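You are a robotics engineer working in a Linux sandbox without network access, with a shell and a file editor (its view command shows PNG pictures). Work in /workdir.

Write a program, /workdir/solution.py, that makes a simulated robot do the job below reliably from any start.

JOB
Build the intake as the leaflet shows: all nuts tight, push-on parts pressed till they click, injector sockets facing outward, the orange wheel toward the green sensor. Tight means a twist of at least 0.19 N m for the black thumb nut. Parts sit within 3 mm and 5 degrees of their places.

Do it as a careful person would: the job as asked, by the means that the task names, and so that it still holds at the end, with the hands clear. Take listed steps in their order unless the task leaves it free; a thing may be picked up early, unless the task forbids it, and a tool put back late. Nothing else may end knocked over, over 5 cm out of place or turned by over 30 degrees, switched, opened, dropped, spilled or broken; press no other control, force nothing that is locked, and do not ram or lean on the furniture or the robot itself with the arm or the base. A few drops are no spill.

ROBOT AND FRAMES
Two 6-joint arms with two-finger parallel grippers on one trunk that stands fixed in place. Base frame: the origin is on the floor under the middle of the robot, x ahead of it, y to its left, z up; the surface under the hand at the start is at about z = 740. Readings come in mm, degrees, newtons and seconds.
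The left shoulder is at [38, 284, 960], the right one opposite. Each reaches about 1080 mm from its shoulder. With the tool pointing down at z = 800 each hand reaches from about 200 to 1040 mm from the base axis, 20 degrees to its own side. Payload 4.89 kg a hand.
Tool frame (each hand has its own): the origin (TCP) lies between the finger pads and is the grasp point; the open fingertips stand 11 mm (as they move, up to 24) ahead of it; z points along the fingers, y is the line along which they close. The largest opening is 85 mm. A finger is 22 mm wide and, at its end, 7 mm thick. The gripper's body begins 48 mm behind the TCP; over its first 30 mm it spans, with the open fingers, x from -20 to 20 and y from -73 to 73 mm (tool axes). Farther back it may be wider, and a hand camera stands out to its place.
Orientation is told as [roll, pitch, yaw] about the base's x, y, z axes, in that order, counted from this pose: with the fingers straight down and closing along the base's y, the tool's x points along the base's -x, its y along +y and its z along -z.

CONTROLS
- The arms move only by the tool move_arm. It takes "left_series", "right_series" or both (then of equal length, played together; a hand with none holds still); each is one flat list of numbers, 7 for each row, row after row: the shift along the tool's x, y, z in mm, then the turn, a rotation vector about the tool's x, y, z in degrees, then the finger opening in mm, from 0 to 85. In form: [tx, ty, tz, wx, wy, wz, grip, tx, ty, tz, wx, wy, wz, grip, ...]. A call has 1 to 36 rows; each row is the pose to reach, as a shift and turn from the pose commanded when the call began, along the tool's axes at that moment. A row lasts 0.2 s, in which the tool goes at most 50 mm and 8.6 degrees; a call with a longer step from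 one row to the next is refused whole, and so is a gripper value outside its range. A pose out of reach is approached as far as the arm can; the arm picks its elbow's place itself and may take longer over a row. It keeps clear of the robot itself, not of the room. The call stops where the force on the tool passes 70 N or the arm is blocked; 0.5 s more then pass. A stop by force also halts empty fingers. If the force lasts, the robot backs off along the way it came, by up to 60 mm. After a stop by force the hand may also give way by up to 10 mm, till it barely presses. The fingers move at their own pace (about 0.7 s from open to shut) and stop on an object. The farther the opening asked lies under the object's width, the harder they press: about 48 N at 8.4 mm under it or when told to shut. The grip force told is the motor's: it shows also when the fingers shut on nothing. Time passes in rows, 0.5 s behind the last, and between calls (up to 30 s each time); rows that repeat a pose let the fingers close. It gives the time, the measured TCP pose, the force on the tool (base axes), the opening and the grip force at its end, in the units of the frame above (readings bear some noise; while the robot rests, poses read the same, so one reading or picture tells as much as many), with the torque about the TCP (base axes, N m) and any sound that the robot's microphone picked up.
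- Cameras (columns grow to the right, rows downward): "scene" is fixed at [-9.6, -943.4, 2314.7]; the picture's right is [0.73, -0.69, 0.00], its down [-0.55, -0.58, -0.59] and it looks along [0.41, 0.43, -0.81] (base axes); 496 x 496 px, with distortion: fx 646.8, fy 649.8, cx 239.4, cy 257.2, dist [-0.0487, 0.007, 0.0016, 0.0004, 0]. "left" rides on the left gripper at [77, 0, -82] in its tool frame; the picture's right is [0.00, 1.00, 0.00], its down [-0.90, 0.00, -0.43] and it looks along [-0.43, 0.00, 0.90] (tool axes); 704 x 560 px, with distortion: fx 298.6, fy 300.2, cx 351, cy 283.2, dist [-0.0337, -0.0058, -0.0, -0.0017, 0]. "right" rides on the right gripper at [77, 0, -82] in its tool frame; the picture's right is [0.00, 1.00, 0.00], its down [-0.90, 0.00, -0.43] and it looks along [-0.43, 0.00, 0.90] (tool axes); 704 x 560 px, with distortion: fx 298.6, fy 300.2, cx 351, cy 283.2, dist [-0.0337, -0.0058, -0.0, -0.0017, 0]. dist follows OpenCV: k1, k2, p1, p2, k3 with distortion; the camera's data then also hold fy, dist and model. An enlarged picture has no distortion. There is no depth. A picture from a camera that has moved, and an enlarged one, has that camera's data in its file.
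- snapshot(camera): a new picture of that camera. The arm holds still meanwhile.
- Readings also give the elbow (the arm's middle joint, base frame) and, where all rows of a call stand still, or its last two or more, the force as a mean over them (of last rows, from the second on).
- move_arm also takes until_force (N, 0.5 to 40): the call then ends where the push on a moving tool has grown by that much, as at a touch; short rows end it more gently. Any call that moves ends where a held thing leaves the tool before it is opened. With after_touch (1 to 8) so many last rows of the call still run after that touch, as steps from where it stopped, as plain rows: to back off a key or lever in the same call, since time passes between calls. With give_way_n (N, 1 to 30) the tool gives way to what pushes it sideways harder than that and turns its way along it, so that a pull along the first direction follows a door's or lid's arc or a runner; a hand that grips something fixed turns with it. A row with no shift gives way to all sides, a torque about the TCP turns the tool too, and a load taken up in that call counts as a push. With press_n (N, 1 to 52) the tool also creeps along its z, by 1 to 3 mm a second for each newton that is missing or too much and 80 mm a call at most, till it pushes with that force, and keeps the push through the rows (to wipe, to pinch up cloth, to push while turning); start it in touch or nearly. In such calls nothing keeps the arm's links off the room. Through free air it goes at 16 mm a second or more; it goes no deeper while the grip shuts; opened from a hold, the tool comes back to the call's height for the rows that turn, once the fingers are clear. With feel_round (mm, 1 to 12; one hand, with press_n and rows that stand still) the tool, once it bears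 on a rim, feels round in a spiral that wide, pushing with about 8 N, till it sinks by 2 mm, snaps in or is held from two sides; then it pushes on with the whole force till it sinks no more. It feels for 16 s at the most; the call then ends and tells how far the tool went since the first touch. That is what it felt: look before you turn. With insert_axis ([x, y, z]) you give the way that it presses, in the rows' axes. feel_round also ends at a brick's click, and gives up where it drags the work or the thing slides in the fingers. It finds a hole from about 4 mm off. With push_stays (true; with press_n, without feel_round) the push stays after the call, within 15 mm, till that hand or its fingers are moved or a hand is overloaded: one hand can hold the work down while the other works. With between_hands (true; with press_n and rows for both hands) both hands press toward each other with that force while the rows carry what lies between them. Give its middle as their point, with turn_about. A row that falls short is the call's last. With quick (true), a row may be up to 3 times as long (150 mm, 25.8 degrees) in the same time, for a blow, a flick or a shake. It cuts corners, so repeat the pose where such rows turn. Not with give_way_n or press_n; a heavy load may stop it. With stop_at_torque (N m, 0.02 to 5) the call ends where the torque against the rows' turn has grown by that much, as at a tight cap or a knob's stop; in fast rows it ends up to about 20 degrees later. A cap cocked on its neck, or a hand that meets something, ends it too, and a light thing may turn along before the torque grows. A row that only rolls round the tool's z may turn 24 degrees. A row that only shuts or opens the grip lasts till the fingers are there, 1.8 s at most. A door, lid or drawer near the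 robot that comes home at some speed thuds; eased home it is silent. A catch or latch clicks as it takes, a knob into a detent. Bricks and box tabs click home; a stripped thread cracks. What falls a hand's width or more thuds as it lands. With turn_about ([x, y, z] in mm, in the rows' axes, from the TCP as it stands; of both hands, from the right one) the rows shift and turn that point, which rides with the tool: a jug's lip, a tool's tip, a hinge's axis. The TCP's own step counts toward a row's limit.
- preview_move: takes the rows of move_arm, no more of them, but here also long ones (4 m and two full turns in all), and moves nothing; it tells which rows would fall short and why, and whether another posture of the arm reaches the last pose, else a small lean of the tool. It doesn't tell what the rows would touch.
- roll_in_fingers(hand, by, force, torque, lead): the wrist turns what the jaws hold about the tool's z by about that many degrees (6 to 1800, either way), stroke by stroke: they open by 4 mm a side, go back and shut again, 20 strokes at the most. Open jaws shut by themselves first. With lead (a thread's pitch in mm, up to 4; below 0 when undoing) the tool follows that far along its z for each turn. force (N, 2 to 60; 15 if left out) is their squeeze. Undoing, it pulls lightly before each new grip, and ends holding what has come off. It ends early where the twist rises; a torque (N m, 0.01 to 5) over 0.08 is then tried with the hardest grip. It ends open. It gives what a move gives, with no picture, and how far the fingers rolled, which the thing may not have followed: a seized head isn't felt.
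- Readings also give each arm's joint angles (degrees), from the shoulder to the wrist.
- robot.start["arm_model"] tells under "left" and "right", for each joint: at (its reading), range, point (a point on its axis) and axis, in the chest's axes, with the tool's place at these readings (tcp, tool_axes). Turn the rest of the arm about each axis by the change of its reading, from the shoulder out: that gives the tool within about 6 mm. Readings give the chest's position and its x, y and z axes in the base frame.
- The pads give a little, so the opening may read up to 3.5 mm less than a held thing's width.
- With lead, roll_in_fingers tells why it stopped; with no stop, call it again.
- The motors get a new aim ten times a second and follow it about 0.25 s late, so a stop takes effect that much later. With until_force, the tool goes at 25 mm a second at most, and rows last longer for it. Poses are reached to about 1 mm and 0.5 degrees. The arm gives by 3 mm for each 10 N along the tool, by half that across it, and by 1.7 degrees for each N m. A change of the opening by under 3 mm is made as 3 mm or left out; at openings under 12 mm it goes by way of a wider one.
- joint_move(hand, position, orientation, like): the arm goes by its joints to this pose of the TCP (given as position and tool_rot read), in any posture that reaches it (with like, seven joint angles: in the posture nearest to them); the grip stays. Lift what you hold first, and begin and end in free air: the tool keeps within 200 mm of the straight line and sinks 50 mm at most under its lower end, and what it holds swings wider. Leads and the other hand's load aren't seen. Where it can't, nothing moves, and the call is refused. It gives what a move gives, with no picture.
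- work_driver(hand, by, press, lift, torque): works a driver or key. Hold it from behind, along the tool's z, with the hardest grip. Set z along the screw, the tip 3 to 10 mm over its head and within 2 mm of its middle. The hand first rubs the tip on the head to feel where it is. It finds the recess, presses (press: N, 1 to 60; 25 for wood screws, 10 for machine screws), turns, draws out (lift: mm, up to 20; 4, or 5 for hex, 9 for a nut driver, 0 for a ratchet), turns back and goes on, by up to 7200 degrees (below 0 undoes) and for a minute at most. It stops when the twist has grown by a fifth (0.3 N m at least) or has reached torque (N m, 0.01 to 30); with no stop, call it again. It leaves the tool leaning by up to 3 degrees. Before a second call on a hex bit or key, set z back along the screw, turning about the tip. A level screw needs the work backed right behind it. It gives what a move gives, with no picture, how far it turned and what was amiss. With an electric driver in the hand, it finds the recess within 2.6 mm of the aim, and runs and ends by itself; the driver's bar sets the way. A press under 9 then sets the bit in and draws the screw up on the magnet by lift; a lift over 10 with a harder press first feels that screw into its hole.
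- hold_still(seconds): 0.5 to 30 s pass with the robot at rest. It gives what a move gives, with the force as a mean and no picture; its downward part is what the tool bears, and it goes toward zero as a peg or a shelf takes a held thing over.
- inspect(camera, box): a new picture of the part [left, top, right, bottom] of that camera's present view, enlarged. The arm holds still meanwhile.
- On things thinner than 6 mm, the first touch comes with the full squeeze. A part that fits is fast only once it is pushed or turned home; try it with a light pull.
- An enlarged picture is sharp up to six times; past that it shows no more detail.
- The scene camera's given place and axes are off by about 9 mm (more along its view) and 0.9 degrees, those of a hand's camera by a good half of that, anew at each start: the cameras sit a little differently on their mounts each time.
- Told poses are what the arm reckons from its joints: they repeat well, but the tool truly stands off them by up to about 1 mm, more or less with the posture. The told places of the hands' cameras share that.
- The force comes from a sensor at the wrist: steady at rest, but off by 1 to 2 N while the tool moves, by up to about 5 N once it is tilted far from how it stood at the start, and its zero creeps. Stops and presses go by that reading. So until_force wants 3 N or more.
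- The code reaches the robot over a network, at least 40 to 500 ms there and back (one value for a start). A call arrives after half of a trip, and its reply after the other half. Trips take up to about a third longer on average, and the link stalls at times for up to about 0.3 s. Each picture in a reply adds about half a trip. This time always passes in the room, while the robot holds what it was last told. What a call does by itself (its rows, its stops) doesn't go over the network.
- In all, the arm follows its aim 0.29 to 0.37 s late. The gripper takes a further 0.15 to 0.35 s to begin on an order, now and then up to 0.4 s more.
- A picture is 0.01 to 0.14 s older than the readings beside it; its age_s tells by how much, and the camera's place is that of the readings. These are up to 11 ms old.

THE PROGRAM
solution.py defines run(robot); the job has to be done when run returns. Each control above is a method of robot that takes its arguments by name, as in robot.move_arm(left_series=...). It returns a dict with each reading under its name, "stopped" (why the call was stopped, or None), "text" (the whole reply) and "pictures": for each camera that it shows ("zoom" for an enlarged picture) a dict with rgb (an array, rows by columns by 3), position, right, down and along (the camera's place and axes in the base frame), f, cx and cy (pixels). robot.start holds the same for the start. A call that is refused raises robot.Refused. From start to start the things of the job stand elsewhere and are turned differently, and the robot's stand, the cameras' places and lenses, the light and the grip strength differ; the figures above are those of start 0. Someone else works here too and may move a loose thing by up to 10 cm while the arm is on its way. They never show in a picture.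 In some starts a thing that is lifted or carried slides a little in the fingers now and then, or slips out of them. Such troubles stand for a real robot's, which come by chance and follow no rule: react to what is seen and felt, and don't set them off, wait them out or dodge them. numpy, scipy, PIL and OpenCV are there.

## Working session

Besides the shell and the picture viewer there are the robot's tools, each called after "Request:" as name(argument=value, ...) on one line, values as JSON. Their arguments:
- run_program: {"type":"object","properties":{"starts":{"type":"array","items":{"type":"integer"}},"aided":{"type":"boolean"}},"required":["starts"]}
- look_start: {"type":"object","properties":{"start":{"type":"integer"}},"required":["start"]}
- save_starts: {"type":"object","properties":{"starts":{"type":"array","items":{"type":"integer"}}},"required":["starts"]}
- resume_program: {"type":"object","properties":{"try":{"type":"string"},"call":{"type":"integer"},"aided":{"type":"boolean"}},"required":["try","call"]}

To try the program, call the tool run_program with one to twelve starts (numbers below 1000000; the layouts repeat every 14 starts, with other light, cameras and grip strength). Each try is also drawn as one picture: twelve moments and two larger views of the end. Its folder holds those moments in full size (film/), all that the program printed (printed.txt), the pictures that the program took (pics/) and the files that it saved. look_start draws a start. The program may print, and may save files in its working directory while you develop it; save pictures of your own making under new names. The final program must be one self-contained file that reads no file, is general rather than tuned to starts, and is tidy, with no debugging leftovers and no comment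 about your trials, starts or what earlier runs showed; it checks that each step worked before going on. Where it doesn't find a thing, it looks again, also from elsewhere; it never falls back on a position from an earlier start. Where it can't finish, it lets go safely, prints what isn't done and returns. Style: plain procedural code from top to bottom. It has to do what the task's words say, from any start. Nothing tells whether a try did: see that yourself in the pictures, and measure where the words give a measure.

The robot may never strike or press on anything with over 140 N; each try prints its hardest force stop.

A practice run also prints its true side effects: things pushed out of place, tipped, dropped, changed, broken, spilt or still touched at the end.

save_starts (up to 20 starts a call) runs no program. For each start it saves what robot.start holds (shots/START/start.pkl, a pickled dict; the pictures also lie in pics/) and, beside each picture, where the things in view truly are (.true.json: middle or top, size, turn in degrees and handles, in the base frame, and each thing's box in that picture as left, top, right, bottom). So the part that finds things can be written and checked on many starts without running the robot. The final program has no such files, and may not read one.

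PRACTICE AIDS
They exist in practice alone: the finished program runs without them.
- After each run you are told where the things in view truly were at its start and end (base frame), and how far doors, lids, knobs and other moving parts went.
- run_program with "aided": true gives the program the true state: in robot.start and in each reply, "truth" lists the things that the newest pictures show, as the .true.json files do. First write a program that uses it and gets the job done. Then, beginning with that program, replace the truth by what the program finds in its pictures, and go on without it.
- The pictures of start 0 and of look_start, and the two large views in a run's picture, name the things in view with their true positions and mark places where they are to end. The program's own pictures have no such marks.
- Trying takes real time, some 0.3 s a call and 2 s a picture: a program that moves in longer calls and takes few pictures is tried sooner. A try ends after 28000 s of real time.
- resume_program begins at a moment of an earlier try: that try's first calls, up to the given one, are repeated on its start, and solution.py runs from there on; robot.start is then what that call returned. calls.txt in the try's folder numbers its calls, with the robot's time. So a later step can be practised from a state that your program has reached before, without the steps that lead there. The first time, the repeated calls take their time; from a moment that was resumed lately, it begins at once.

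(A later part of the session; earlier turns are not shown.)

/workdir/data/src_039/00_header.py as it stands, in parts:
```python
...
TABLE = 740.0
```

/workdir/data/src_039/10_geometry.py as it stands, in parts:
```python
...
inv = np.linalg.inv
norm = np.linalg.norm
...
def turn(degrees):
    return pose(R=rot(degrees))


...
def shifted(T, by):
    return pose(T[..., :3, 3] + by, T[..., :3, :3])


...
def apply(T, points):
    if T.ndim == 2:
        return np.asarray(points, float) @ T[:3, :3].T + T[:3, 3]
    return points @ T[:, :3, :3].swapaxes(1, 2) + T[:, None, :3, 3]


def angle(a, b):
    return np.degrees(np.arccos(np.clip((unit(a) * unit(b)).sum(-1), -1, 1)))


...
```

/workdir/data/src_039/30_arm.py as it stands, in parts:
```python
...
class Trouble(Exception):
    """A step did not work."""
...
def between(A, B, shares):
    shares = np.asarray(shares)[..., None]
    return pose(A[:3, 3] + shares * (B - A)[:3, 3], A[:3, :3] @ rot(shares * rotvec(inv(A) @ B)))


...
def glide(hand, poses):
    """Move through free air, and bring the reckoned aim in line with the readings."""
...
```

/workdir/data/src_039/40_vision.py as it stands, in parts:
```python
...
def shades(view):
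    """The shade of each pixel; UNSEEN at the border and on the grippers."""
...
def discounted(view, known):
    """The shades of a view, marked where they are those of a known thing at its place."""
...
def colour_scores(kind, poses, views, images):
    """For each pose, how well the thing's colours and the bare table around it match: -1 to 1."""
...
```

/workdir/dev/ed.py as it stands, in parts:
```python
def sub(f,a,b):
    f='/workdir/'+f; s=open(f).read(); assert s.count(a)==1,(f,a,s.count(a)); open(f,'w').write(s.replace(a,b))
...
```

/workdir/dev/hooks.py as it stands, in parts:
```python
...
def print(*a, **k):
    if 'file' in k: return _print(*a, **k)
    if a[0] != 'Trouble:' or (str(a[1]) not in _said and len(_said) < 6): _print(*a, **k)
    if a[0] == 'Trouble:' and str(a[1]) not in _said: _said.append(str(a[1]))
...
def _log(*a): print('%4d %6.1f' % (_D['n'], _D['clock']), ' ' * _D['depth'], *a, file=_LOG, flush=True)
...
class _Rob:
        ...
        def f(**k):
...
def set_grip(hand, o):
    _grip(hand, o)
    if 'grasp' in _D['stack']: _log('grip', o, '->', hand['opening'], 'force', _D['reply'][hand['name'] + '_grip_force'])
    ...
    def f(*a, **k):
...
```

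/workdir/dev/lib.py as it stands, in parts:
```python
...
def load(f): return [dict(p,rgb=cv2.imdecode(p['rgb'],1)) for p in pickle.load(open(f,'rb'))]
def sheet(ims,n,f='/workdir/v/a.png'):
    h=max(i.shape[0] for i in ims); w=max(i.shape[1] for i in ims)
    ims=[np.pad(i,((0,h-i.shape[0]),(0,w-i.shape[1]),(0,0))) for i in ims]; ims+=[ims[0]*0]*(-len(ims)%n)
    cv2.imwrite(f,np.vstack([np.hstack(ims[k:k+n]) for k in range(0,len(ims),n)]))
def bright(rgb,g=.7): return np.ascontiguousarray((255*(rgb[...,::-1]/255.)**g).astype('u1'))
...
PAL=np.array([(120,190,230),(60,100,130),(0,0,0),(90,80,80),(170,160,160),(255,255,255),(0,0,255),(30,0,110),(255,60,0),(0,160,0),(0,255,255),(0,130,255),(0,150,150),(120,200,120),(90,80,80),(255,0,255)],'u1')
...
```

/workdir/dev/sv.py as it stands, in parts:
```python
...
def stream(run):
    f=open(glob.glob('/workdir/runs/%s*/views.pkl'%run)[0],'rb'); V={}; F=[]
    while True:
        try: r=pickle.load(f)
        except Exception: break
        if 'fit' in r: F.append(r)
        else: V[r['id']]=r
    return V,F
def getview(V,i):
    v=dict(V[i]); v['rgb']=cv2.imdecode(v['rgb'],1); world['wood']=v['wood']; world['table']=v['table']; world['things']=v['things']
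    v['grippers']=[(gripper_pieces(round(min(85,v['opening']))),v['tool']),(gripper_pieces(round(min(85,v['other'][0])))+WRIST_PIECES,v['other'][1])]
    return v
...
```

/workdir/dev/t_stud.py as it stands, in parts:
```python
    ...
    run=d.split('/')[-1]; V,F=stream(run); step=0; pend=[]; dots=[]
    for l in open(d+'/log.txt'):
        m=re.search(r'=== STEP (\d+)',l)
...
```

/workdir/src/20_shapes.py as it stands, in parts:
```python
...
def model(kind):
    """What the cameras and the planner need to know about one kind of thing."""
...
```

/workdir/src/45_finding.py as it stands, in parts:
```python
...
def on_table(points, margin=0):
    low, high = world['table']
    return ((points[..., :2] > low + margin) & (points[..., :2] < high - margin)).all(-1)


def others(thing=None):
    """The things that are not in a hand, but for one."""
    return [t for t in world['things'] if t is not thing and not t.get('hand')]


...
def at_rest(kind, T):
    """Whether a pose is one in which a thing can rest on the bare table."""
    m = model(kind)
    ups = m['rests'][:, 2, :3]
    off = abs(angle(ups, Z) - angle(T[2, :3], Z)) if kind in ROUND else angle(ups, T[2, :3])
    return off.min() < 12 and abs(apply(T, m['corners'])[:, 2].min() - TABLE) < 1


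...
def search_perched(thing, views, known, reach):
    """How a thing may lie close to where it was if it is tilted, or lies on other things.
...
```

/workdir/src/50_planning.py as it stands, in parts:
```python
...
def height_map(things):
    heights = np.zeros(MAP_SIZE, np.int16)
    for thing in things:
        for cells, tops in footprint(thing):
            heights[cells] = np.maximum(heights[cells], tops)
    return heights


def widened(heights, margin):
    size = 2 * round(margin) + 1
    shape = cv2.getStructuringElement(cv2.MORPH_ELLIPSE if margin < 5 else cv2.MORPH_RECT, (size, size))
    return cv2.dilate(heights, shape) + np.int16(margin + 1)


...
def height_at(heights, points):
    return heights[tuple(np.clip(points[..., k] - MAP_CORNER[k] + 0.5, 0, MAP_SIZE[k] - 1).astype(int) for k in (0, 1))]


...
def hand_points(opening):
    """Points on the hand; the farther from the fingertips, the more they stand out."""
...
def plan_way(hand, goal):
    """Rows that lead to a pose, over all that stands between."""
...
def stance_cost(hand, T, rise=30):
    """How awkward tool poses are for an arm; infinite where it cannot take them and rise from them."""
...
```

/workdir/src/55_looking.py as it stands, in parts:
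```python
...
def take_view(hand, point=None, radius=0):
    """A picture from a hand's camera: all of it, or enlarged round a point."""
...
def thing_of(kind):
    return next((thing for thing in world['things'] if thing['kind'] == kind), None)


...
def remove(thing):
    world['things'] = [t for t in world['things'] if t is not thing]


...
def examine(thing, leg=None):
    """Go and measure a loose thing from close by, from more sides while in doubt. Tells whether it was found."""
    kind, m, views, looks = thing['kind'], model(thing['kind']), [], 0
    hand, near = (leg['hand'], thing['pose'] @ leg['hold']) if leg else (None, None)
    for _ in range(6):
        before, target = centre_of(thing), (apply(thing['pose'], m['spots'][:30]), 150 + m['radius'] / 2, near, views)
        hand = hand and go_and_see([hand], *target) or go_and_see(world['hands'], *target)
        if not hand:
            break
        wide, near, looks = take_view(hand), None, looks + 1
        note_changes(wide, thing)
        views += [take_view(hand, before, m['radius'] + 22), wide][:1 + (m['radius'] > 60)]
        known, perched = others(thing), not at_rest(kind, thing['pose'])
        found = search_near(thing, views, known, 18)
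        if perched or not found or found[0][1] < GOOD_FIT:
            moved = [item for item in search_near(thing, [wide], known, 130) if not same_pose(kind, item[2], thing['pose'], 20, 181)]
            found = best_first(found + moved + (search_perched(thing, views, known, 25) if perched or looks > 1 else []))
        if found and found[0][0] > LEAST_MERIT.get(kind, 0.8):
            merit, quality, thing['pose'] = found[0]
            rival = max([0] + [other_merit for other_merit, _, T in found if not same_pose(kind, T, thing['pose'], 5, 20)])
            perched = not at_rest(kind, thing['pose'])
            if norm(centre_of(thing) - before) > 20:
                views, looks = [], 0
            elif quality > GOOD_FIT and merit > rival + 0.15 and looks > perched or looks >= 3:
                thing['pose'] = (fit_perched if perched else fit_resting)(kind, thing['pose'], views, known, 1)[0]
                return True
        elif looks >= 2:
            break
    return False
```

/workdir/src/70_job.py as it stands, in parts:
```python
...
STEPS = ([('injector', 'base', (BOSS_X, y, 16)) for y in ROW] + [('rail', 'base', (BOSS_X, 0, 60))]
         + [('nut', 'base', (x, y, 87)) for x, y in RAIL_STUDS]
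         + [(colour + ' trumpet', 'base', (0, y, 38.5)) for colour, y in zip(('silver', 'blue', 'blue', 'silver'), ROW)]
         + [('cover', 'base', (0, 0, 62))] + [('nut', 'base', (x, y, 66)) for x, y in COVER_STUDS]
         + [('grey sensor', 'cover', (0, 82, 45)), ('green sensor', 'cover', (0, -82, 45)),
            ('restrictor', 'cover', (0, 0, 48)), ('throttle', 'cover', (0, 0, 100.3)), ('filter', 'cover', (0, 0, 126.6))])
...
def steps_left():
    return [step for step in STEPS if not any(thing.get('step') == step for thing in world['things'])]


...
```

View /workdir/v/a.png

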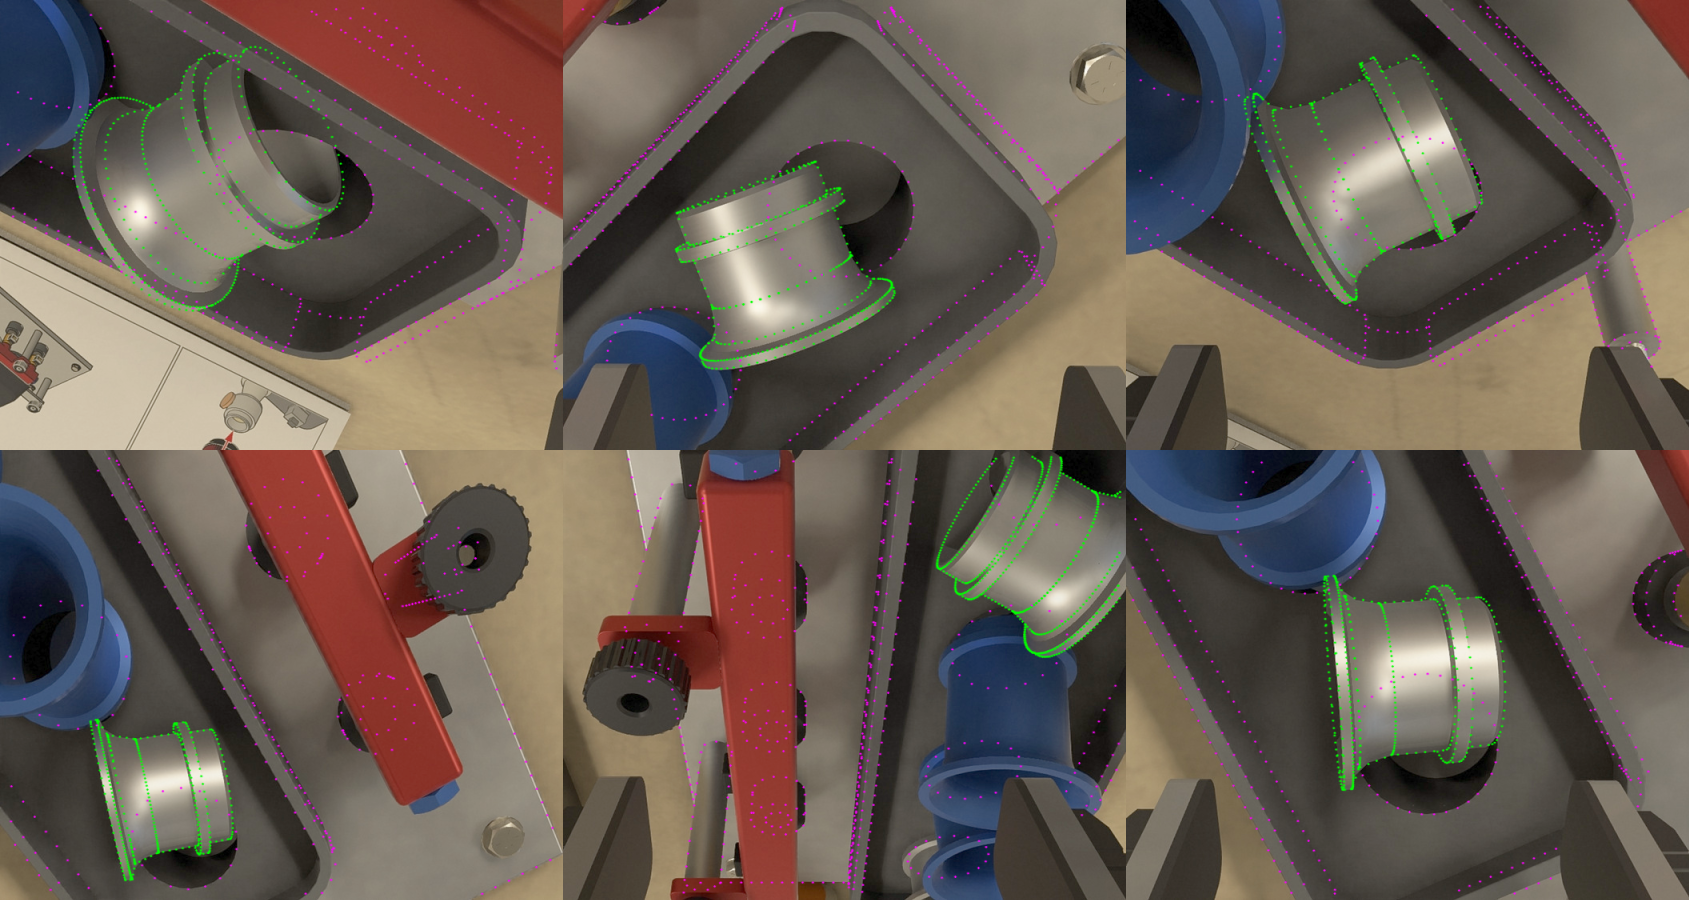

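```bash
cd /workdir; for d in runs/0*_start*; do if [ -f $d/log.txt ] && ! grep -q "DROP" $d/log.txt; then grep -H "SLIP" $d/log.txt | sed 's/runs\///; s/\/log.txt//' | cut -c1-210; fi; done | head -70; cat dev/x2.py
```

```text
017_start16: 954 2434.5   SLIP left at [706.  -67.2 823.9] rel base [-202.2  103.    83.6] pick ('green sensor', [671.0, -224.0, 765.0], 2424.6) w 0.0 41.9 thud ['put_down']
017_start16: 969 2471.0   SLIP right at [756.8  -1.2 849.3] rel base [-151.4  169.   109. ] pick ('green sensor', [757.0, -1.0, 766.0], 2463.1) w 0.0 42.4 None ['put_down']
017_start16: 983 2509.7   SLIP left at [690.6 135.5 796.9] rel base [-217.6  305.7   56.6] pick ('green sensor', [724.0, -20.0, 765.0], 2498.7) w 0.0 47.4 None ['put_down']
017_start21: 395 1138.5    SLIP right at [ 750.6 -265.2  866.3] rel base [ -55.4 -194.8  126.1] pick ('silver trumpet', [711.0, -309.0, 785.0], 1130.0) w 26.5 1.7 None ['insert', 'line_up']
017_start21: 574 1790.1   SLIP right at [ 563.6 -222.4  810.3] rel base [-242.4 -152.    70.1] pick ('green sensor', [539.0, -299.0, 767.0], 1781.2) w 0.0 51.3 None ['put_down']
017_start22: 465 1443.5  SLIP right at [ 511.5 -250.   792. ] rel base [-248.  -129.6   51.7] pick ('grey sensor', [511.0, -250.0, 767.0], 1437.9) w 0.0 35.6 None []
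017_start22: 502 1500.5   SLIP right at [ 598.4 -510.8  838.9] rel base [-161.1 -390.4   98.6] pick ('green sensor', [598.0, -511.0, 765.0], 1493.1) w 0.0 46.7 None ['put_down']
017_start24: 200  436.1  SLIP left at [708.1 233.2 800.3] rel base [-150.   253.6   60.2] pick ('rail', [708.0, 233.0, 775.0], 430.4) w 0.0 39.2 None []
017_start24: 384 1054.8    SLIP left at [823.8 333.  820. ] rel base [-34.3 353.4  79.9] pick ('nut', [786.0, 427.0, 768.0], 1047.2) w 0.0 42.5 None ['insert', 'line_up']
017_start24: 394 1073.3    SLIP left at [887.9 293.9 821.3] rel base [ 29.8 314.3  81.2] pick ('nut', [899.0, 374.0, 768.0], 1065.5) w 0.0 42.3 None ['insert', 'line_up']
017_start24: 616 1667.2  SLIP right at [ 740.3 -246.1  795.8] rel base [-117.8 -225.7   55.7] pick ('restrictor', [740.0, -246.0, 771.0], 1661.3) w 35.2 0.0 None []
017_start25: 137  358.9   SLIP left at [632.3 340.  820.9] rel base [-23.  309.8  80.8] pick ('injector', [571.0, 450.0, 768.0], 350.0) w 0.0 40.7 None ['hand_over']
017_start37: 630 1805.4  SLIP right at [ 656.6 -211.1  792.8] rel base [-201.3 -241.2   52.8] pick ('throttle', [656.0, -211.0, 769.0], 1799.6) w 38.7 12.5 None []
023_start46: 655 1865.9     SLIP right at [759.3 -21.2 960.8] rel base [  2.2  -1.  221.1] pick ('throttle', [607.0, -549.0, 769.0], 1807.2) w 31.2 0.3 None ['press_on_top', 'press']
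023_start48: 434 1142.8   SLIP right at [842.3  -1.4 864.5] rel base [-15.7 168.5 125. ] pick ('nut', [842.0, -2.0, 838.0], 1136.6) w 0.0 42.3 None ['pick_up']
023_start53: 168  379.2   SLIP left at [598.9 469.2 832.2] rel base [-58.6 439.2  92.2] pick ('injector', [732.0, 142.0, 764.0], 367.7) w 16.1 1.2 None ['put_down']
023_start53: 184  413.2   SLIP left at [647.9 413.2 867.5] rel base [ -9.6 383.2 127.5] pick ('injector', [648.0, 415.0, 769.0], 405.3) w 0.0 40.9 thud ['hand_over']
023_start53: 355 1068.0    SLIP right at [ 528.7 -345.   858.7] rel base [-128.6 -375.   119.4] pick ('blue trumpet', [485.0, -375.0, 802.0], 1060.1) w 14.3 2.0 None ['insert', 'line_up']
026_start54: 424 1445.7    SLIP right at [ 747.2 -343.3  879.1] rel base [ -10.1 -272.8  140.2] pick ('blue trumpet', [719.0, -411.0, 802.0], 1436.2) w 23.2 1.8 None ['insert', 'line_up']
026_start58: 214  566.7   SLIP left at [991.5 127.7 810.8] rel base [ 84.7 297.8  72. ] pick ('injector', [1010.0, -18.0, 770.0], 555.9) w 0.0 45.8 None ['put_down']
026_start58: 483 1640.4   SLIP left at [890.8  -1.2 860.8] rel base [-15.5 169.9 122.2] pick ('nut', [891.0, -1.0, 834.0], 1632.5) w 0.0 44.2 None ['pick_up']
026_start58: 736 2230.2    SLIP left at [863.3   9.  847.3] rel base [-43.  180.1 108.7] pick ('nut', [712.0, 66.0, 768.0], 2219.8) w 0.0 47.1 None ['insert', 'line_up']
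026_start60:  99  252.7    SLIP right at [668.8 -15.1 854.4] rel base [-90.5   5.3 114.4] pick ('injector', [598.0, -103.0, 922.0], 232.9) w 0.0 37.3 None ['insert', 'line_up']
026_start60: 565 1735.6   SLIP right at [ 501.9 -192.4  863.8] rel base [-256.5 -172.4  124.1] pick ('restrictor', [564.0, -347.0, 772.0], 1723.2) w 35.3 0.4 None ['put_down']
026_start62: 673 1930.2     SLIP right at [ 855.7 -168.3  961.5] rel base [ -1.6   1.8 221.8] pick ('throttle', [934.0, -408.0, 769.0], 1872.2) w 30.7 0.1 None ['press_on_top', 'press']
026_start63: 129  334.4   SLIP left at [766.7 140.7 817.1] rel base [-40.4 211.   77. ] pick ('injector', [865.0, 136.0, 767.0], 324.7) w 0.0 40.0 None ['hand_over']
030_start58:1118 3046.4    SLIP right at [827.8  43.5 832.6] rel base [-78.5 214.6  94. ] pick ('nut', [717.0, 63.0, 768.0], 3036.6) w 0.0 47.3 None ['insert', 'line_up']
032_start54: 218  560.7   SLIP left at [565.  139.6 834.5] rel base [-192.3  209.2   95.5] pick ('injector', [540.0, 156.0, 767.0], 549.4) w 0.0 33.8 None ['hand_over']
033_start64: 364  987.1   SLIP right at [ 572.3 -117.4  836.2] rel base [-185.7    2.9   96.7] pick ('cover', [572.0, -117.0, 811.0], 981.2) w 0.0 23.7 None ['pick_up']
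033_start69: 176  400.4   SLIP left at [778.4 188.4 787.7] rel base [-79.2 257.6  48.2] pick ('injector', [943.0, 1.0, 765.0], 384.6) w 25.6 2.2 None ['put_down']
033_start69: 237  528.8   SLIP right at [716.7 -92.9 804.8] rel base [-140.8  -23.8   65.2] pick ('rail', [717.0, -93.0, 780.0], 522.4) w 0.0 42.8 None ['pick_up']
033_start69: 256  575.0    SLIP right at [719.9 -74.3 871.5] rel base [-137.6   -5.2  131.9] pick ('rail', [720.0, -74.0, 780.0], 566.7) w 0.0 46.5 None ['insert', 'line_up']
033_start69: 277  641.7    SLIP right at [740.9 -79.5 903.3] rel base [-116.6  -10.4  163.7] pick ('rail', [718.0, -75.0, 780.0], 631.0) w 0.0 46.9 None ['insert', 'line_up']
033_start69: 434 1299.1   SLIP right at [ 948.9 -146.1  826.4] rel base [ 91.5 -77.   86.8] pick ('blue trumpet', [949.0, -146.0, 802.0], 1292.4) w 37.2 0.1 None ['pick_up']
033_start70: 228  478.9    SLIP left at [723.4  69.1 852.1] rel base [-84.5 239.9 112.6] pick ('nut', [601.0, 318.0, 768.0], 468.7) w 0.0 43.9 None ['insert', 'line_up']
033_start70: 696 1955.5   SLIP right at [ 581.1 -415.   886.9] rel base [-227.  -244.6  147.6] pick ('grey sensor', [581.0, -415.0, 763.0], 1946.9) w 0.0 37.4 None ['put_down']
033_start70: 886 2305.5    SLIP right at [ 885.4 -425.6  907.2] rel base [  77.3 -255.2  167.9] pick ('filter', [879.0, -569.0, 801.0], 2296.6) w 38.8 0.1 None ['insert', 'line_up']
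033_start72: 180  386.8   SLIP left at [913.3 -10.4 845.2] rel base [  5.9 159.3 105.3] pick ('injector', [1016.0, 220.0, 768.0], 376.8) w 0.0 49.7 None ['hand_over']
033_start73: 220  450.5    SLIP left at [547.9 238.9 809.1] rel base [-209.8  358.5   69.9] pick ('nut', [492.0, 286.0, 768.0], 443.1) w 0.0 42.1 None ['insert', 'line_up']
033_start73: 439 1261.1    SLIP right at [690.5 135.6 838.3] rel base [-67.  255.2  99. ] pick ('nut', [690.0, 135.0, 768.0], 1253.8) w 0.0 40.7 None ['insert', 'line_up']
037_start74: 654 1918.4     SLIP right at [758.3 -19.8 960.7] rel base [  0.4   0.3 221.2] pick ('throttle', [607.0, -549.0, 769.0], 1856.8) w 31.3 0.9 None ['press_on_top', 'press']
037_start75:  58  162.4    SLIP right at [653.8  59.1 906.4] rel base [-104.   -70.   166.3] pick ('injector', [597.0, -22.0, 923.0], 146.7) w 0.0 44.1 thud ['insert', 'line_up']
037_start75: 566 1671.0    SLIP right at [ 724.  -212.6  836.8] rel base [ -34.1 -342.2   97. ] pick ('green sensor', [690.0, -265.0, 774.0], 1663.5) w 0.0 43.0 None ['insert', 'line_up']
037_start79:  88  212.1   SLIP left at [671.2 430.3 794.9] rel base [-186.6  399.8   55. ] pick ('injector', [628.0, 546.0, 767.0], 204.2) w 0.0 38.2 None ['hand_over']
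037_start79: 368 1001.3    SLIP right at [ 894.  -137.1  881.4] rel base [  36.2 -167.4  141.6] pick ('silver trumpet', [960.0, -385.0, 785.0], 991.6) w 38.4 0.1 None ['insert', 'line_up']
037_start80: 205  427.5   SLIP left at [966.1 289.5 792. ] rel base [107.9 309.1  52.4] pick ('injector', [966.0, 289.0, 767.0], 421.7) w 0.0 35.1 None ['pick_up']
037_start80: 671 1849.5    SLIP right at [ 767.3 -380.4  821.6] rel base [ -90.7 -360.9   82.4] pick ('throttle', [701.0, -434.0, 769.0], 1841.8) w 22.8 2.1 None ['insert', 'line_up']
037_start83: 391 1165.7    SLIP right at [857.5 -69.6 966.3] rel base [ -0.7   0.2 226.5] pick ('cover', [627.0, -104.0, 811.0], 1154.0) w 3.5 1.9 None ['insert', 'line_up']
# experiment: let parts fall on purpose to practise the recovery (not on the two far layouts)
_LIMIT = 4600; _GO_ON = True
_rng = np.random.default_rng(); _ins = insert; _dropped = set()
def insert(hand, support, place, gap):
    i = _D['step']; b = thing_of('base')['pose'][:3, 3]; thing = hand['held']; kind = thing['kind']
    plain = norm(b[:2] - (907, -172)) < 15 or norm(b[:2] - (855, -70)) < 15
    if i not in _dropped and not plain and kind != 'cover' and (_rng.random() < 0.75 or i > 13 or i == 4):
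        H = widened(height_map(others()), 12); over = _rng.random() < _OVER and kind != 'rail'
        pts = np.vstack([hand_points(60), apply(hand['hold'], model(kind)['skin'][::10])])
        for _ in range(60):
            xy = b[:2] + _rng.uniform((-130, -200), (-60 if i < 12 else 60, 200)) if over else hand['aim'][:2, 3] + _rng.uniform(-80, 80, 2)
            T = pose([*xy, 0], rot(_rng.normal(0, 18, 3)) @ hand['aim'][:3, :3])
            P = apply(T, pts); T = shifted(T, ((np.maximum(height_at(H, P), TABLE + 10) - P[:, 2]).max() + _rng.uniform(3, 15 if over else 60)) * Z)
            rows = on_table(T[:3, 3], 90) and stance_cost(hand, T) < 9 and plan_way(hand, T)
            if rows:
                _dropped.add(i); glide(hand, rows); _log('DROP', kind, 'over' if over else 'table', (T @ hand['hold'])[:3, 3] - b)
                set_grip(hand, hand['width'] + 20)
                raise Trouble('not lost?')
    _dropped.add(i)
    return _ins(hand, support, place, gap)
_OVER = 0.35
```

```bash
cd /workdir; cat dev/t_perch2.py; sed -n '/^def visible_edges/,/^def fit_likely/p' src/40_vision.py; sed -n '/^SHADES/,/^def unexplained/p' src/40_vision.py | head -70
```

```text
exec(open('/workdir/dev/sv.py').read().split("if __name__")[0])
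if len(sys.argv)>1: exec(open(sys.argv[1]).read())
V,F=stream('020_start29')
def true_centre(i,name,near):
    c=[t for t in V[i]['truth']['things'] if NAMES.get(t['name'])==name] if isinstance(V[i]['truth'],dict) else [t for t in V[i]['truth'] if NAMES.get(t['name'])==name]
    return min((np.array(t['centre']) for t in c),key=lambda p:norm(p-near)) if c else None
cases=[('blue trumpet',[510,512],130,(720,-212,899)),('blue trumpet',[515,518],25,(800,-225,819)),('blue trumpet',[526,529],25,(800,-215,810)),('blue trumpet',[538,541,545],25,(795,-216,816)),('blue trumpet',[550,553],25,(793,-212,823)),
 ('injector',[98,100],130,(702,-311,853)),('injector',[103,107],25,(699,-263,757)),('injector',[209,212],25,(673,-197,753)),('injector',[194,196],130,(695,-186,853)),('filter',[1319,1321],130,(836,-590,834))]
TR={'filter':(751,-542,767)}
for kind,ids,reach,at in cases:
    views=[getview(V,i) for i in ids]; at=np.array(at,float)
    known=[t for t in views[-1]['things'] if not t.get('hand') and not (t['kind']==kind and t['loose'] and norm(centre_of(t)-at)<25)]
    thing=dict(kind=kind,pose=pose(at-model(kind)['centre'])); c=TR.get(kind) or true_centre(ids[0],kind,at*[1,1,0]+[0,0,770])
    out=[]; t0=time.process_time()
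    for rep in range(2):
        r=search_perched(thing,views,known,reach)
        out.append(' '.join('%.2f(%.2f)d%.0f/%.0f'%(m,q,norm(apply(T,model(kind)['centre'])-c),angle(T[:3,2],Z)) for m,q,T in r[:2]))
    print(kind,ids,c,' | '.join(out),round((time.process_time()-t0)/2,1),flush=True)
def visible_edges(m, T, view, known):
    """The edge samples of a model that a view shows."""
    eye, edges = view['camera'][:3, 3], m['edges']
    way = apply(inv(T), eye) - edges[:, 0]
    a, b, bend = ((u * v).sum(1) for u, v in ((way, edges[:, 2]), (way, edges[:, 3]), (edges[:, 2], edges[:, 3])))
    edges = edges[(a * b < 0) | ((a > 0) & (b > 0) & ((bend < 0.8) | (bend > 0.99999)))]
    edges = edges[inside(view, project(view, apply(T, edges[:, 0])), 8)]
    edges = edges[::1 + len(edges) // 900]
    for solids, at in [(m['solids'], T)] + view['grippers'] + [(model(t['kind'])['solids'], t['pose']) for t in known]:
        edges = edges[~hidden(solids, apply(inv(at) @ T, edges[:, 0]), apply(inv(at), eye))]
    return edges


def tone(view):
    if 'tone' not in view:
        view['tone'] = cv2.GaussianBlur(np.sqrt(view['rgb'].astype(np.float32)), (0, 0), 0.8)
    return view['tone']


def edge_scores(edges, poses, view, tolerance):
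    """For each pose, how well the edges lie on edges of the picture that run the same way."""
    u, v = (cv2.Sobel(tone(view), -1, k, 1 - k, scale=1 / 8) for k in (1, 0))
    u, v = (cv2.transform(product, np.ones((1, 3))) for product in (u * u - v * v, 2 * u * v))
    size = cv2.magnitude(u, v) + 1e-6
    size /= np.minimum(np.sqrt(size) / 0.4, 1)
    blur = 0.5 + tolerance * view['f'] / norm(apply(poses[0], edges[0, 0]) - view['camera'][:3, 3])
    field = cv2.GaussianBlur(cv2.merge([u / size, v / size]), (0, 0), blur).view(np.complex64)[..., 0]
    scores = []
    for batch in np.array_split(poses, 1 + len(poses) // 1000):
        points = apply(batch, edges[:, 0])
        way = (project(view, apply(batch, edges[:, 0] + 0.1 * edges[:, 1])) - project(view, points)) @ [1, 1j]
        scores.append(-(lookup(view, field, points) * way.conj() / way).real.mean(1))
    return np.concatenate(scores)


def edge_offsets(view, points, directions, reach):
    """The direction across each edge, how far along it the picture has an edge, and how clearly."""
    rays = points - view['camera'][:3, 3]
    across = unit(np.cross(directions, rays))
    pixels = project(view, points)
    normal = (project(view, points + 0.1 * across) - pixels) * 10
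    scale = norm(normal, axis=1)
    normal /= scale[:, None]
    half = max(3.0, reach * np.median(scale))
    stride = max(0.5, half / 20)
    s = np.arange(-half - 2 * stride, half + 2.1 * stride, stride)
    line = pixels[:, None] + s[:, None] * normal[:, None]
    profile = sum(cv2.remap(tone(view), (line + k * normal[:, None, ::-1] * [1, -1]).astype(np.float32), None,
                            cv2.INTER_LINEAR, borderMode=cv2.BORDER_REPLICATE) for k in (-2, 0, 2)) / 3
    slope = norm(profile[:, 2:] - profile[:, :-2], axis=2) / max(1, stride)
    before, middle, after, s = slope[:, :-2], slope[:, 1:-1], slope[:, 2:], s[2:-2]
    merit = (middle > before) * (middle >= after) * np.minimum(middle, 0.5) * np.exp(-1.5 * (s / half) ** 2)
    best = np.arange(len(points)), merit.argmax(1)
    peak = (before - after)[best] / np.minimum((before - 2 * middle + after)[best], -1e-6) / 2
    offset = s[best[1]] + stride * np.clip(peak, -1, 1)
    return across, offset / scale, np.clip(middle[best] / 0.4, 0, 1) * (merit[best] > 0.08), scale


def descend(m, T, expected, give, axes, views, edges, reaches):
    """Move a pose onto the edges in the views, held near the expected one; gives it and its quality."""
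    frame = np.kron(np.eye(2), axes)
    stiffness = frame @ np.diag(np.asarray(give, float) ** -2) @ frame.T
    count = max(40, sum(len(e) for e in edges))
    for reach in reaches:
        centre = apply(T, m['centre'])
        drift = np.r_[centre - apply(expected, m['centre']), rotvec(T[:3, :3] @ expected[:3, :3].T)]
        normal, right, quality = stiffness.copy(), -stiffness @ drift, 0
        for view, samples in zip(views, edges):
            if len(samples):
                points = apply(T, samples[:, 0])
                across, offset, strength, scale = edge_offsets(view, points, samples[:, 1] @ T[:3, :3].T, reach)
                rows = np.c_[across, np.radians(np.cross(points - centre, across))]
                weight = 700 / count * strength / (1 + (offset / np.maximum(0.4 * reach, 0.6 / scale)) ** 2)
                normal += rows.T @ (rows * weight[:, None])
                right += rows.T @ (offset * weight)
                quality += (strength * np.exp(-(offset / np.maximum(0.35, 0.9 / scale)) ** 2)).sum() / count
        step = np.linalg.solve(normal, right)
        T = pose(centre + step[:3], rot(step[3:])) @ pose(-centre) @ T
    return T, quality


def fit_edges(m, expected, views, give, known=(), axes=np.eye(3), count=0, tolerance=0.5):
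    """The pose that fits the edges best, and the share of edges that it matches.

    `give` tells how far the thing may have shifted and turned, along and about `axes`. Besides the
    expected pose, `count` poses within twice that range are tried; one has to be right to the `tolerance`.
    """
    edges = [visible_edges(m, expected, view, known) for view in views]
    starts = [expected]
    if count:
        moves = np.random.default_rng(0).uniform(-2, 2, (count, 6)) * give @ np.kron(np.eye(2), axes.T)
        centre = apply(expected, m['centre'])
        poses = pose(centre + moves[:, :3], rot(moves[:, 3:])) @ pose(-centre) @ expected
        scores = np.zeros(count)
        for view, samples in zip(views, edges):
            if len(samples) > 10:
                scores += len(samples) * edge_scores(samples[::1 + len(samples) // 120], poses, view, tolerance)
        starts += list(poses[np.argsort(-scores)[:6]])
    few = [e[::1 + len(e) // 250] for e in edges]
    rough = [descend(m, T, expected, give, axes, views, few, np.geomspace(4 * tolerance, 0.8, 4)) for T in starts]
    T = max(rough, key=lambda fit: fit[1])[0]
    edges = [visible_edges(m, T, view, known) for view in views]
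    return descend(m, T, expected, give, axes, views, edges, (1, 0.7, 0.6, 0.5))


def fit_spin(m, T, view, known):
    """Turn a part about its axis till its socket or wheel lies on the edges in the view, and fit it anew."""
    mark = dict(m, edges=edge_samples(m['solids'][-1:], 0.5), centre=m['solids'][-1]['centre'] * Z)
    T = fit_edges(mark, T, [view], (0.15, 0.15, 0.15, 0.05, 0.05, 8), known, T[:3, :3], 200, 0.4)[0]
    return fit_edges(m, T, [view], (0.2, 0.2, 0.2, 0.1, 0.1, 1.5), known, T[:3, :3])


def fit_likely(kind, expected, view, narrow, wide, known=(), axes=np.eye(3), **changes):
SHADES = {
    'wood': (0, 0, 0), 'shadow': (0.02, -0.03, -0.45), 'dark': (-0.07, 0.19, -1.15), 'slate': (-0.1, 0.22, -0.5),
    'steel': (-0.09, 0.19, -0.1), 'white': (-0.07, 0.16, 0.3), 'red': (0.95, 0.1, -0.3), 'maroon': (0.9, 0.2, -1),
    'blue': (-0.45, 0.72, -0.3), 'green': (-0.65, -0.3, -0.45), 'yellow': (0.13, -0.8, 0), 'orange': (0.5, -0.7, -0.25),
    'brass': (0.02, -0.36, -0.4), 'felt': (-0.36, -0.03, -0.2), 'chrome': (-0.1, 0.22, -0.5),
    'mirror': (-0.09, 0.19, -0.1),
}
SHADE_POINTS = np.array(list(SHADES.values()), np.float32) * np.float32([1, 1, 0.3])
UNSEEN = len(SHADES)
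AGREEMENT = 2 * np.exp(-((SHADE_POINTS[:, None] - SHADE_POINTS) ** 2).sum(2) / 0.1) - 1
AGREEMENT[:, :2] = -1, -0.7
AGREEMENT[-2:, :2] = (-0.6, 0.4), (0, 0.3)
# After the shades come UNSEEN, and the shades once more for pixels that a known thing accounts for.
AGREEMENT = np.c_[AGREEMENT, np.zeros(UNSEEN), np.minimum(AGREEMENT, 0.2)]
BARE = np.r_[1, 1, np.full(UNSEEN - 2, -1), 0, np.ones(UNSEEN)]


def told_camera(picture):
    axes = np.column_stack([picture[k] for k in ('right', 'down', 'along')])
    return pose(picture['position'], Rotation.from_matrix(axes).as_matrix())


def make_view(picture, hand):
    """A picture without distortion, with the poses of its camera and of the tool."""
    rgb, f, centre = picture['rgb'], picture['f'], np.array([picture['cx'], picture['cy']])
    if picture.get('dist') is not None:
        given, wanted = (np.array([[f, 0, centre[0]], [0, fy, centre[1]], [0, 0, 1]]) for fy in (picture['fy'], f))
        rgb = cv2.undistort(rgb, given, np.array(picture['dist'], float), None, wanted)
    tool = told_camera(picture) @ inv(hand['told mount'])
    return dict(rgb=rgb, f=f, centre=centre, camera=tool @ hand['mount'], tool=tool, grippers=[])


def project(view, points):
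    local = (points - view['camera'][:3, 3]) @ view['camera'][:3, :3]
    return local[..., :2] * (view['f'] / np.maximum(local[..., 2:], 1)) + view['centre']


def inside(view, pixels, margin=0):
    return ((pixels >= margin) & (pixels < np.subtract(view['rgb'].shape[1::-1], margin))).all(-1)


def lookup(view, image, points):
    """The values of an image with an UNSEEN border at the pixels of the points."""
    pixels = project(view, points) + 0.5
    rows, columns = (np.clip(pixels[..., 1 - k], 0, image.shape[k] - 1).astype(int) for k in (0, 1))
    return image[rows, columns]


def blot_out(view, image, solids, T, margin):
    """Mark as UNSEEN what the solids cover."""
    for piece in solids:
        points = apply(T, np.vstack(piece['rings']))
        if ((points - view['camera'][:3, 3]) @ view['camera'][:3, 2]).min() > 10:
            hull = cv2.convexHull(project(view, points).round().astype(np.int32))
            cv2.fillConvexPoly(image, hull, UNSEEN)
            cv2.polylines(image, [hull], True, UNSEEN, 2 * margin + 1)


def shades(view):
    """The shade of each pixel; UNSEEN at the border and on the grippers."""
    if 'shades' not in view:
        logs = np.log(cv2.blur(view['rgb'], (3, 3)).astype(np.float32) + 2)
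        r, g, b = logs[::4, ::4].reshape(-1, 3).T
        wooden = (abs(r - g - 0.19) < 0.15) & (abs(g - b - 0.38) < 0.17) & (g > 4.2)
        if wooden.mean() > 0.03:
            world['wood'] = np.median(np.c_[r, g, b][wooden], axis=0)
        r, g, b = cv2.split(logs - world['wood'])
        features = np.dstack([r - g, b - g, 0.3 * np.maximum(np.maximum(r, g), b)])
        image = (features @ SHADE_POINTS.T - (SHADE_POINTS ** 2).sum(1) / 2).argmax(2).astype(np.uint8)
        image[:2] = image[-2:] = image[:, :2] = image[:, -2:] = UNSEEN
```

```bash
cd /workdir; cat > dev/t_st2.py <<'P'
exec(open('/workdir/dev/sv.py').read().split("if __name__")[0])
if len(sys.argv)>1: exec(open(sys.argv[1]).read())
V,F=stream('044_start83'); TT=pickle.load(open('/workdir/data/st44.pkl','rb')); kind='silver trumpet'; c=apply(TT,model(kind)['centre'])
thing=[t for t in V[592]['things'] if t['kind']==kind and t['loose']][0]
for ids,reach in (([593],25),([593,592],25),([593,596],25),([593,592,596,595],25),([593,592,596,595,599,598],25),([611,615],130)):
    views=[getview(V,i) for i in ids]; known=[t for t in others() if not (t['kind']==kind and t['loose'])]; out=[]; t0=time.process_time()
    for rep in range(3):
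        r=search_perched(thing,views,known,reach)
        out.append(' '.join('%.2f(%.2f)d%.0f/%.0f'%(m,q,norm(apply(T,model(kind)['centre'])-c),angle(T[:3,2],Z)) for m,q,T in r[:2]))
    print(ids,' | '.join(out),round((time.process_time()-t0)/3,1),'true col %.2f'%colour_scores(kind,TT[None],views,[discounted(v,known) for v in views])[0],flush=True)
P
(python dev/t_st2.py > v/c1.txt & python dev/t_perch2.py > v/c2.txt; wait); cat v/c1.txt v/c2.txt
```

```text
[593] 0.41(0.30)d51/120 0.38(0.25)d55/104 | 0.43(0.28)d54/115 0.42(0.26)d49/110 | 0.45(0.28)d61/152 0.44(0.29)d42/35 4.5 true col 0.39
[593, 592] 0.50(0.30)d46/117 0.46(0.28)d70/84 | 0.81(0.45)d68/94 0.74(0.43)d68/94 | 0.56(0.34)d41/13 0.47(0.30)d46/117 7.6 true col 0.42
[593, 596] 0.70(0.42)d75/99 0.68(0.37)d67/84 | 0.51(0.39)d71/97 0.45(0.32)d59/95 | 0.57(0.40)d50/95 0.52(0.33)d48/96 7.8 true col 0.44
[593, 592, 596, 595] 0.43(0.35)d25/32 0.37(0.25)d7/164 | 0.36(0.34)d19/144 0.36(0.34)d18/32 | 1.00(0.60)d0/75 0.49(0.34)d62/106 9.3 true col 0.44
[593, 592, 596, 595, 599, 598] 1.04(0.59)d0/74 0.43(0.34)d0/108 | 0.32(0.30)d14/143 0.25(0.21)d52/110 | 0.33(0.22)d28/154 0.32(0.32)d51/153 11.6 true col 0.43
[611, 615] 0.72(0.42)d114/11 0.70(0.48)d84/169 | 0.57(0.35)d93/169 0.49(0.37)d63/10 | 0.58(0.38)d101/90 0.55(0.38)d96/168 6.6 true col 0.27
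blue trumpet [510, 512] [ 800. -210.  802.] 1.04(0.60)d1/47 1.03(0.60)d1/47 | 1.01(0.60)d1/47 0.95(0.60)d1/47 6.0
blue trumpet [515, 518] [ 800. -210.  802.] 1.29(0.70)d1/47 1.28(0.71)d1/47 | 1.25(0.70)d1/47 1.24(0.71)d1/47 7.8
blue trumpet [526, 529] [ 800. -210.  802.] 1.42(0.67)d1/47 1.19(0.61)d2/47 | 1.32(0.67)d1/47 1.19(0.61)d2/47 7.5
blue trumpet [538, 541, 545] [ 800. -210.  802.] 1.43(0.61)d1/47 1.37(0.61)d1/47 | 1.40(0.61)d1/47 1.34(0.61)d1/47 10.6
blue trumpet [550, 553] [ 800. -210.  802.] 1.42(0.64)d1/47 1.03(0.42)d2/52 | 1.46(0.65)d1/47 0.90(0.30)d5/120 6.5
injector [98, 100] [ 705. -259.  758.] 1.09(0.56)d1/90 1.08(0.56)d1/90 | 1.09(0.56)d1/90 0.80(0.39)d6/72 5.9
injector [103, 107] [ 705. -259.  758.] 1.38(0.71)d1/90 1.37(0.71)d1/90 | 1.38(0.71)d1/90 1.38(0.71)d1/90 7.8
injector [209, 212] [ 675. -196.  754.] 1.44(0.87)d0/88 1.23(0.79)d3/88 | 1.44(0.87)d0/88 1.38(0.84)d1/88 7.7
injector [194, 196] [ 675. -196.  754.] 1.09(0.55)d3/89 1.08(0.58)d0/89 | 1.08(0.56)d3/89 1.05(0.56)d2/83 7.9
filter [1319, 1321] (751, -542, 767) 1.34(0.52)d1/176 1.29(0.52)d0/176 | 1.33(0.50)d1/179 1.32(0.52)d0/176 6.4
```

```bash
cd /workdir; python - <<'P'
import sys; sys.path.insert(0,'dev')
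from ed import *
sub('src/55_looking.py',"""        views += [take_view(hand, before, m['radius'] + 22), wide][:1 + (m['radius'] > 60)]
        known, perched = others(thing), not at_rest(kind, thing['pose'])
""","""        known, perched = others(thing), not at_rest(kind, thing['pose'])
        views += [take_view(hand, before, m['radius'] + 22), wide][:1 + (perched or m['radius'] > 60)]
""")
sub('src/55_looking.py',"views, looks = [], 0\n            elif","views, looks = [wide] * perched, 0\n            elif")
P
cat > dev/x10.py <<'P'
# experiment: let each part fall once near its seat, as a real slip on the way in would
_LIMIT = 7000
_rng = np.random.default_rng(); _ins = insert; _dropped = {}
def insert(hand, support, place, gap):
    b = thing_of('base')['pose'][:3, 3]; thing = hand['held']; kind = thing['kind']; step = steps_left()[0]
    if _dropped.get(step, 0) < _DROPS.get(kind, 0):
        H = widened(height_map(others()), 12); seat = support['pose'] @ place
        pts = np.vstack([hand_points(60), apply(hand['hold'], model(kind)['skin'][::10])])
        for _ in range(60):
            T = seat @ inv(hand['hold']); T = between(T, hand['aim'], _rng.uniform(0, 0.2)); T = shifted(T, _rng.normal(0, 12, 3)) @ turn(_rng.normal(0, 4, 3))
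            P = apply(T, pts); T = shifted(T, ((np.maximum(height_at(H, P), TABLE + 10) - P[:, 2]).max() + _rng.uniform(0, 20)) * Z)
            rows = on_table(T[:3, 3], 90) and stance_cost(hand, T) < 9 and plan_way(hand, T)
            if rows:
                _dropped[step] = _dropped.get(step, 0) + 1; glide(hand, rows); _log('DROP', kind, (T @ hand['hold'])[:3, 3] - b)
                set_grip(hand, hand['width'] + 20)
                raise Trouble('not lost?')
    return _ins(hand, support, place, gap)
_keep2 = keep_trying
def keep_trying(action, *a):
    ok = _keep2(action, *a)
    if not ok and action is do_next_step and steps_left()[0][0] != 'cover':
        STEPS.remove(steps_left()[0]); return True
    return ok
_DROPS = {'injector': 0, 'nut': 1, 'silver trumpet': 2, 'blue trumpet': 1, 'grey sensor': 2, 'green sensor': 1, 'restrictor': 1, 'throttle': 2, 'filter': 1}
P
X=dev/x10.py ./build.sh; cat > dev/t_sh.py <<'P'
exec(open('/workdir/dev/sv.py').read().split("if __name__")[0])
V,F=stream(sys.argv[1]); ims=[]
for i in map(int,sys.argv[2:]):
    v=getview(V,i); ims+=[bright(v['rgb']),PAL[np.minimum(shades(v),15)]]
sheet([cv2.resize(i,None,fx=.7,fy=.7,interpolation=cv2.INTER_AREA) for i in ims],4)
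P
python dev/t_sh.py 044_start83 593 596 611 615
```

```text
2299 lines
```

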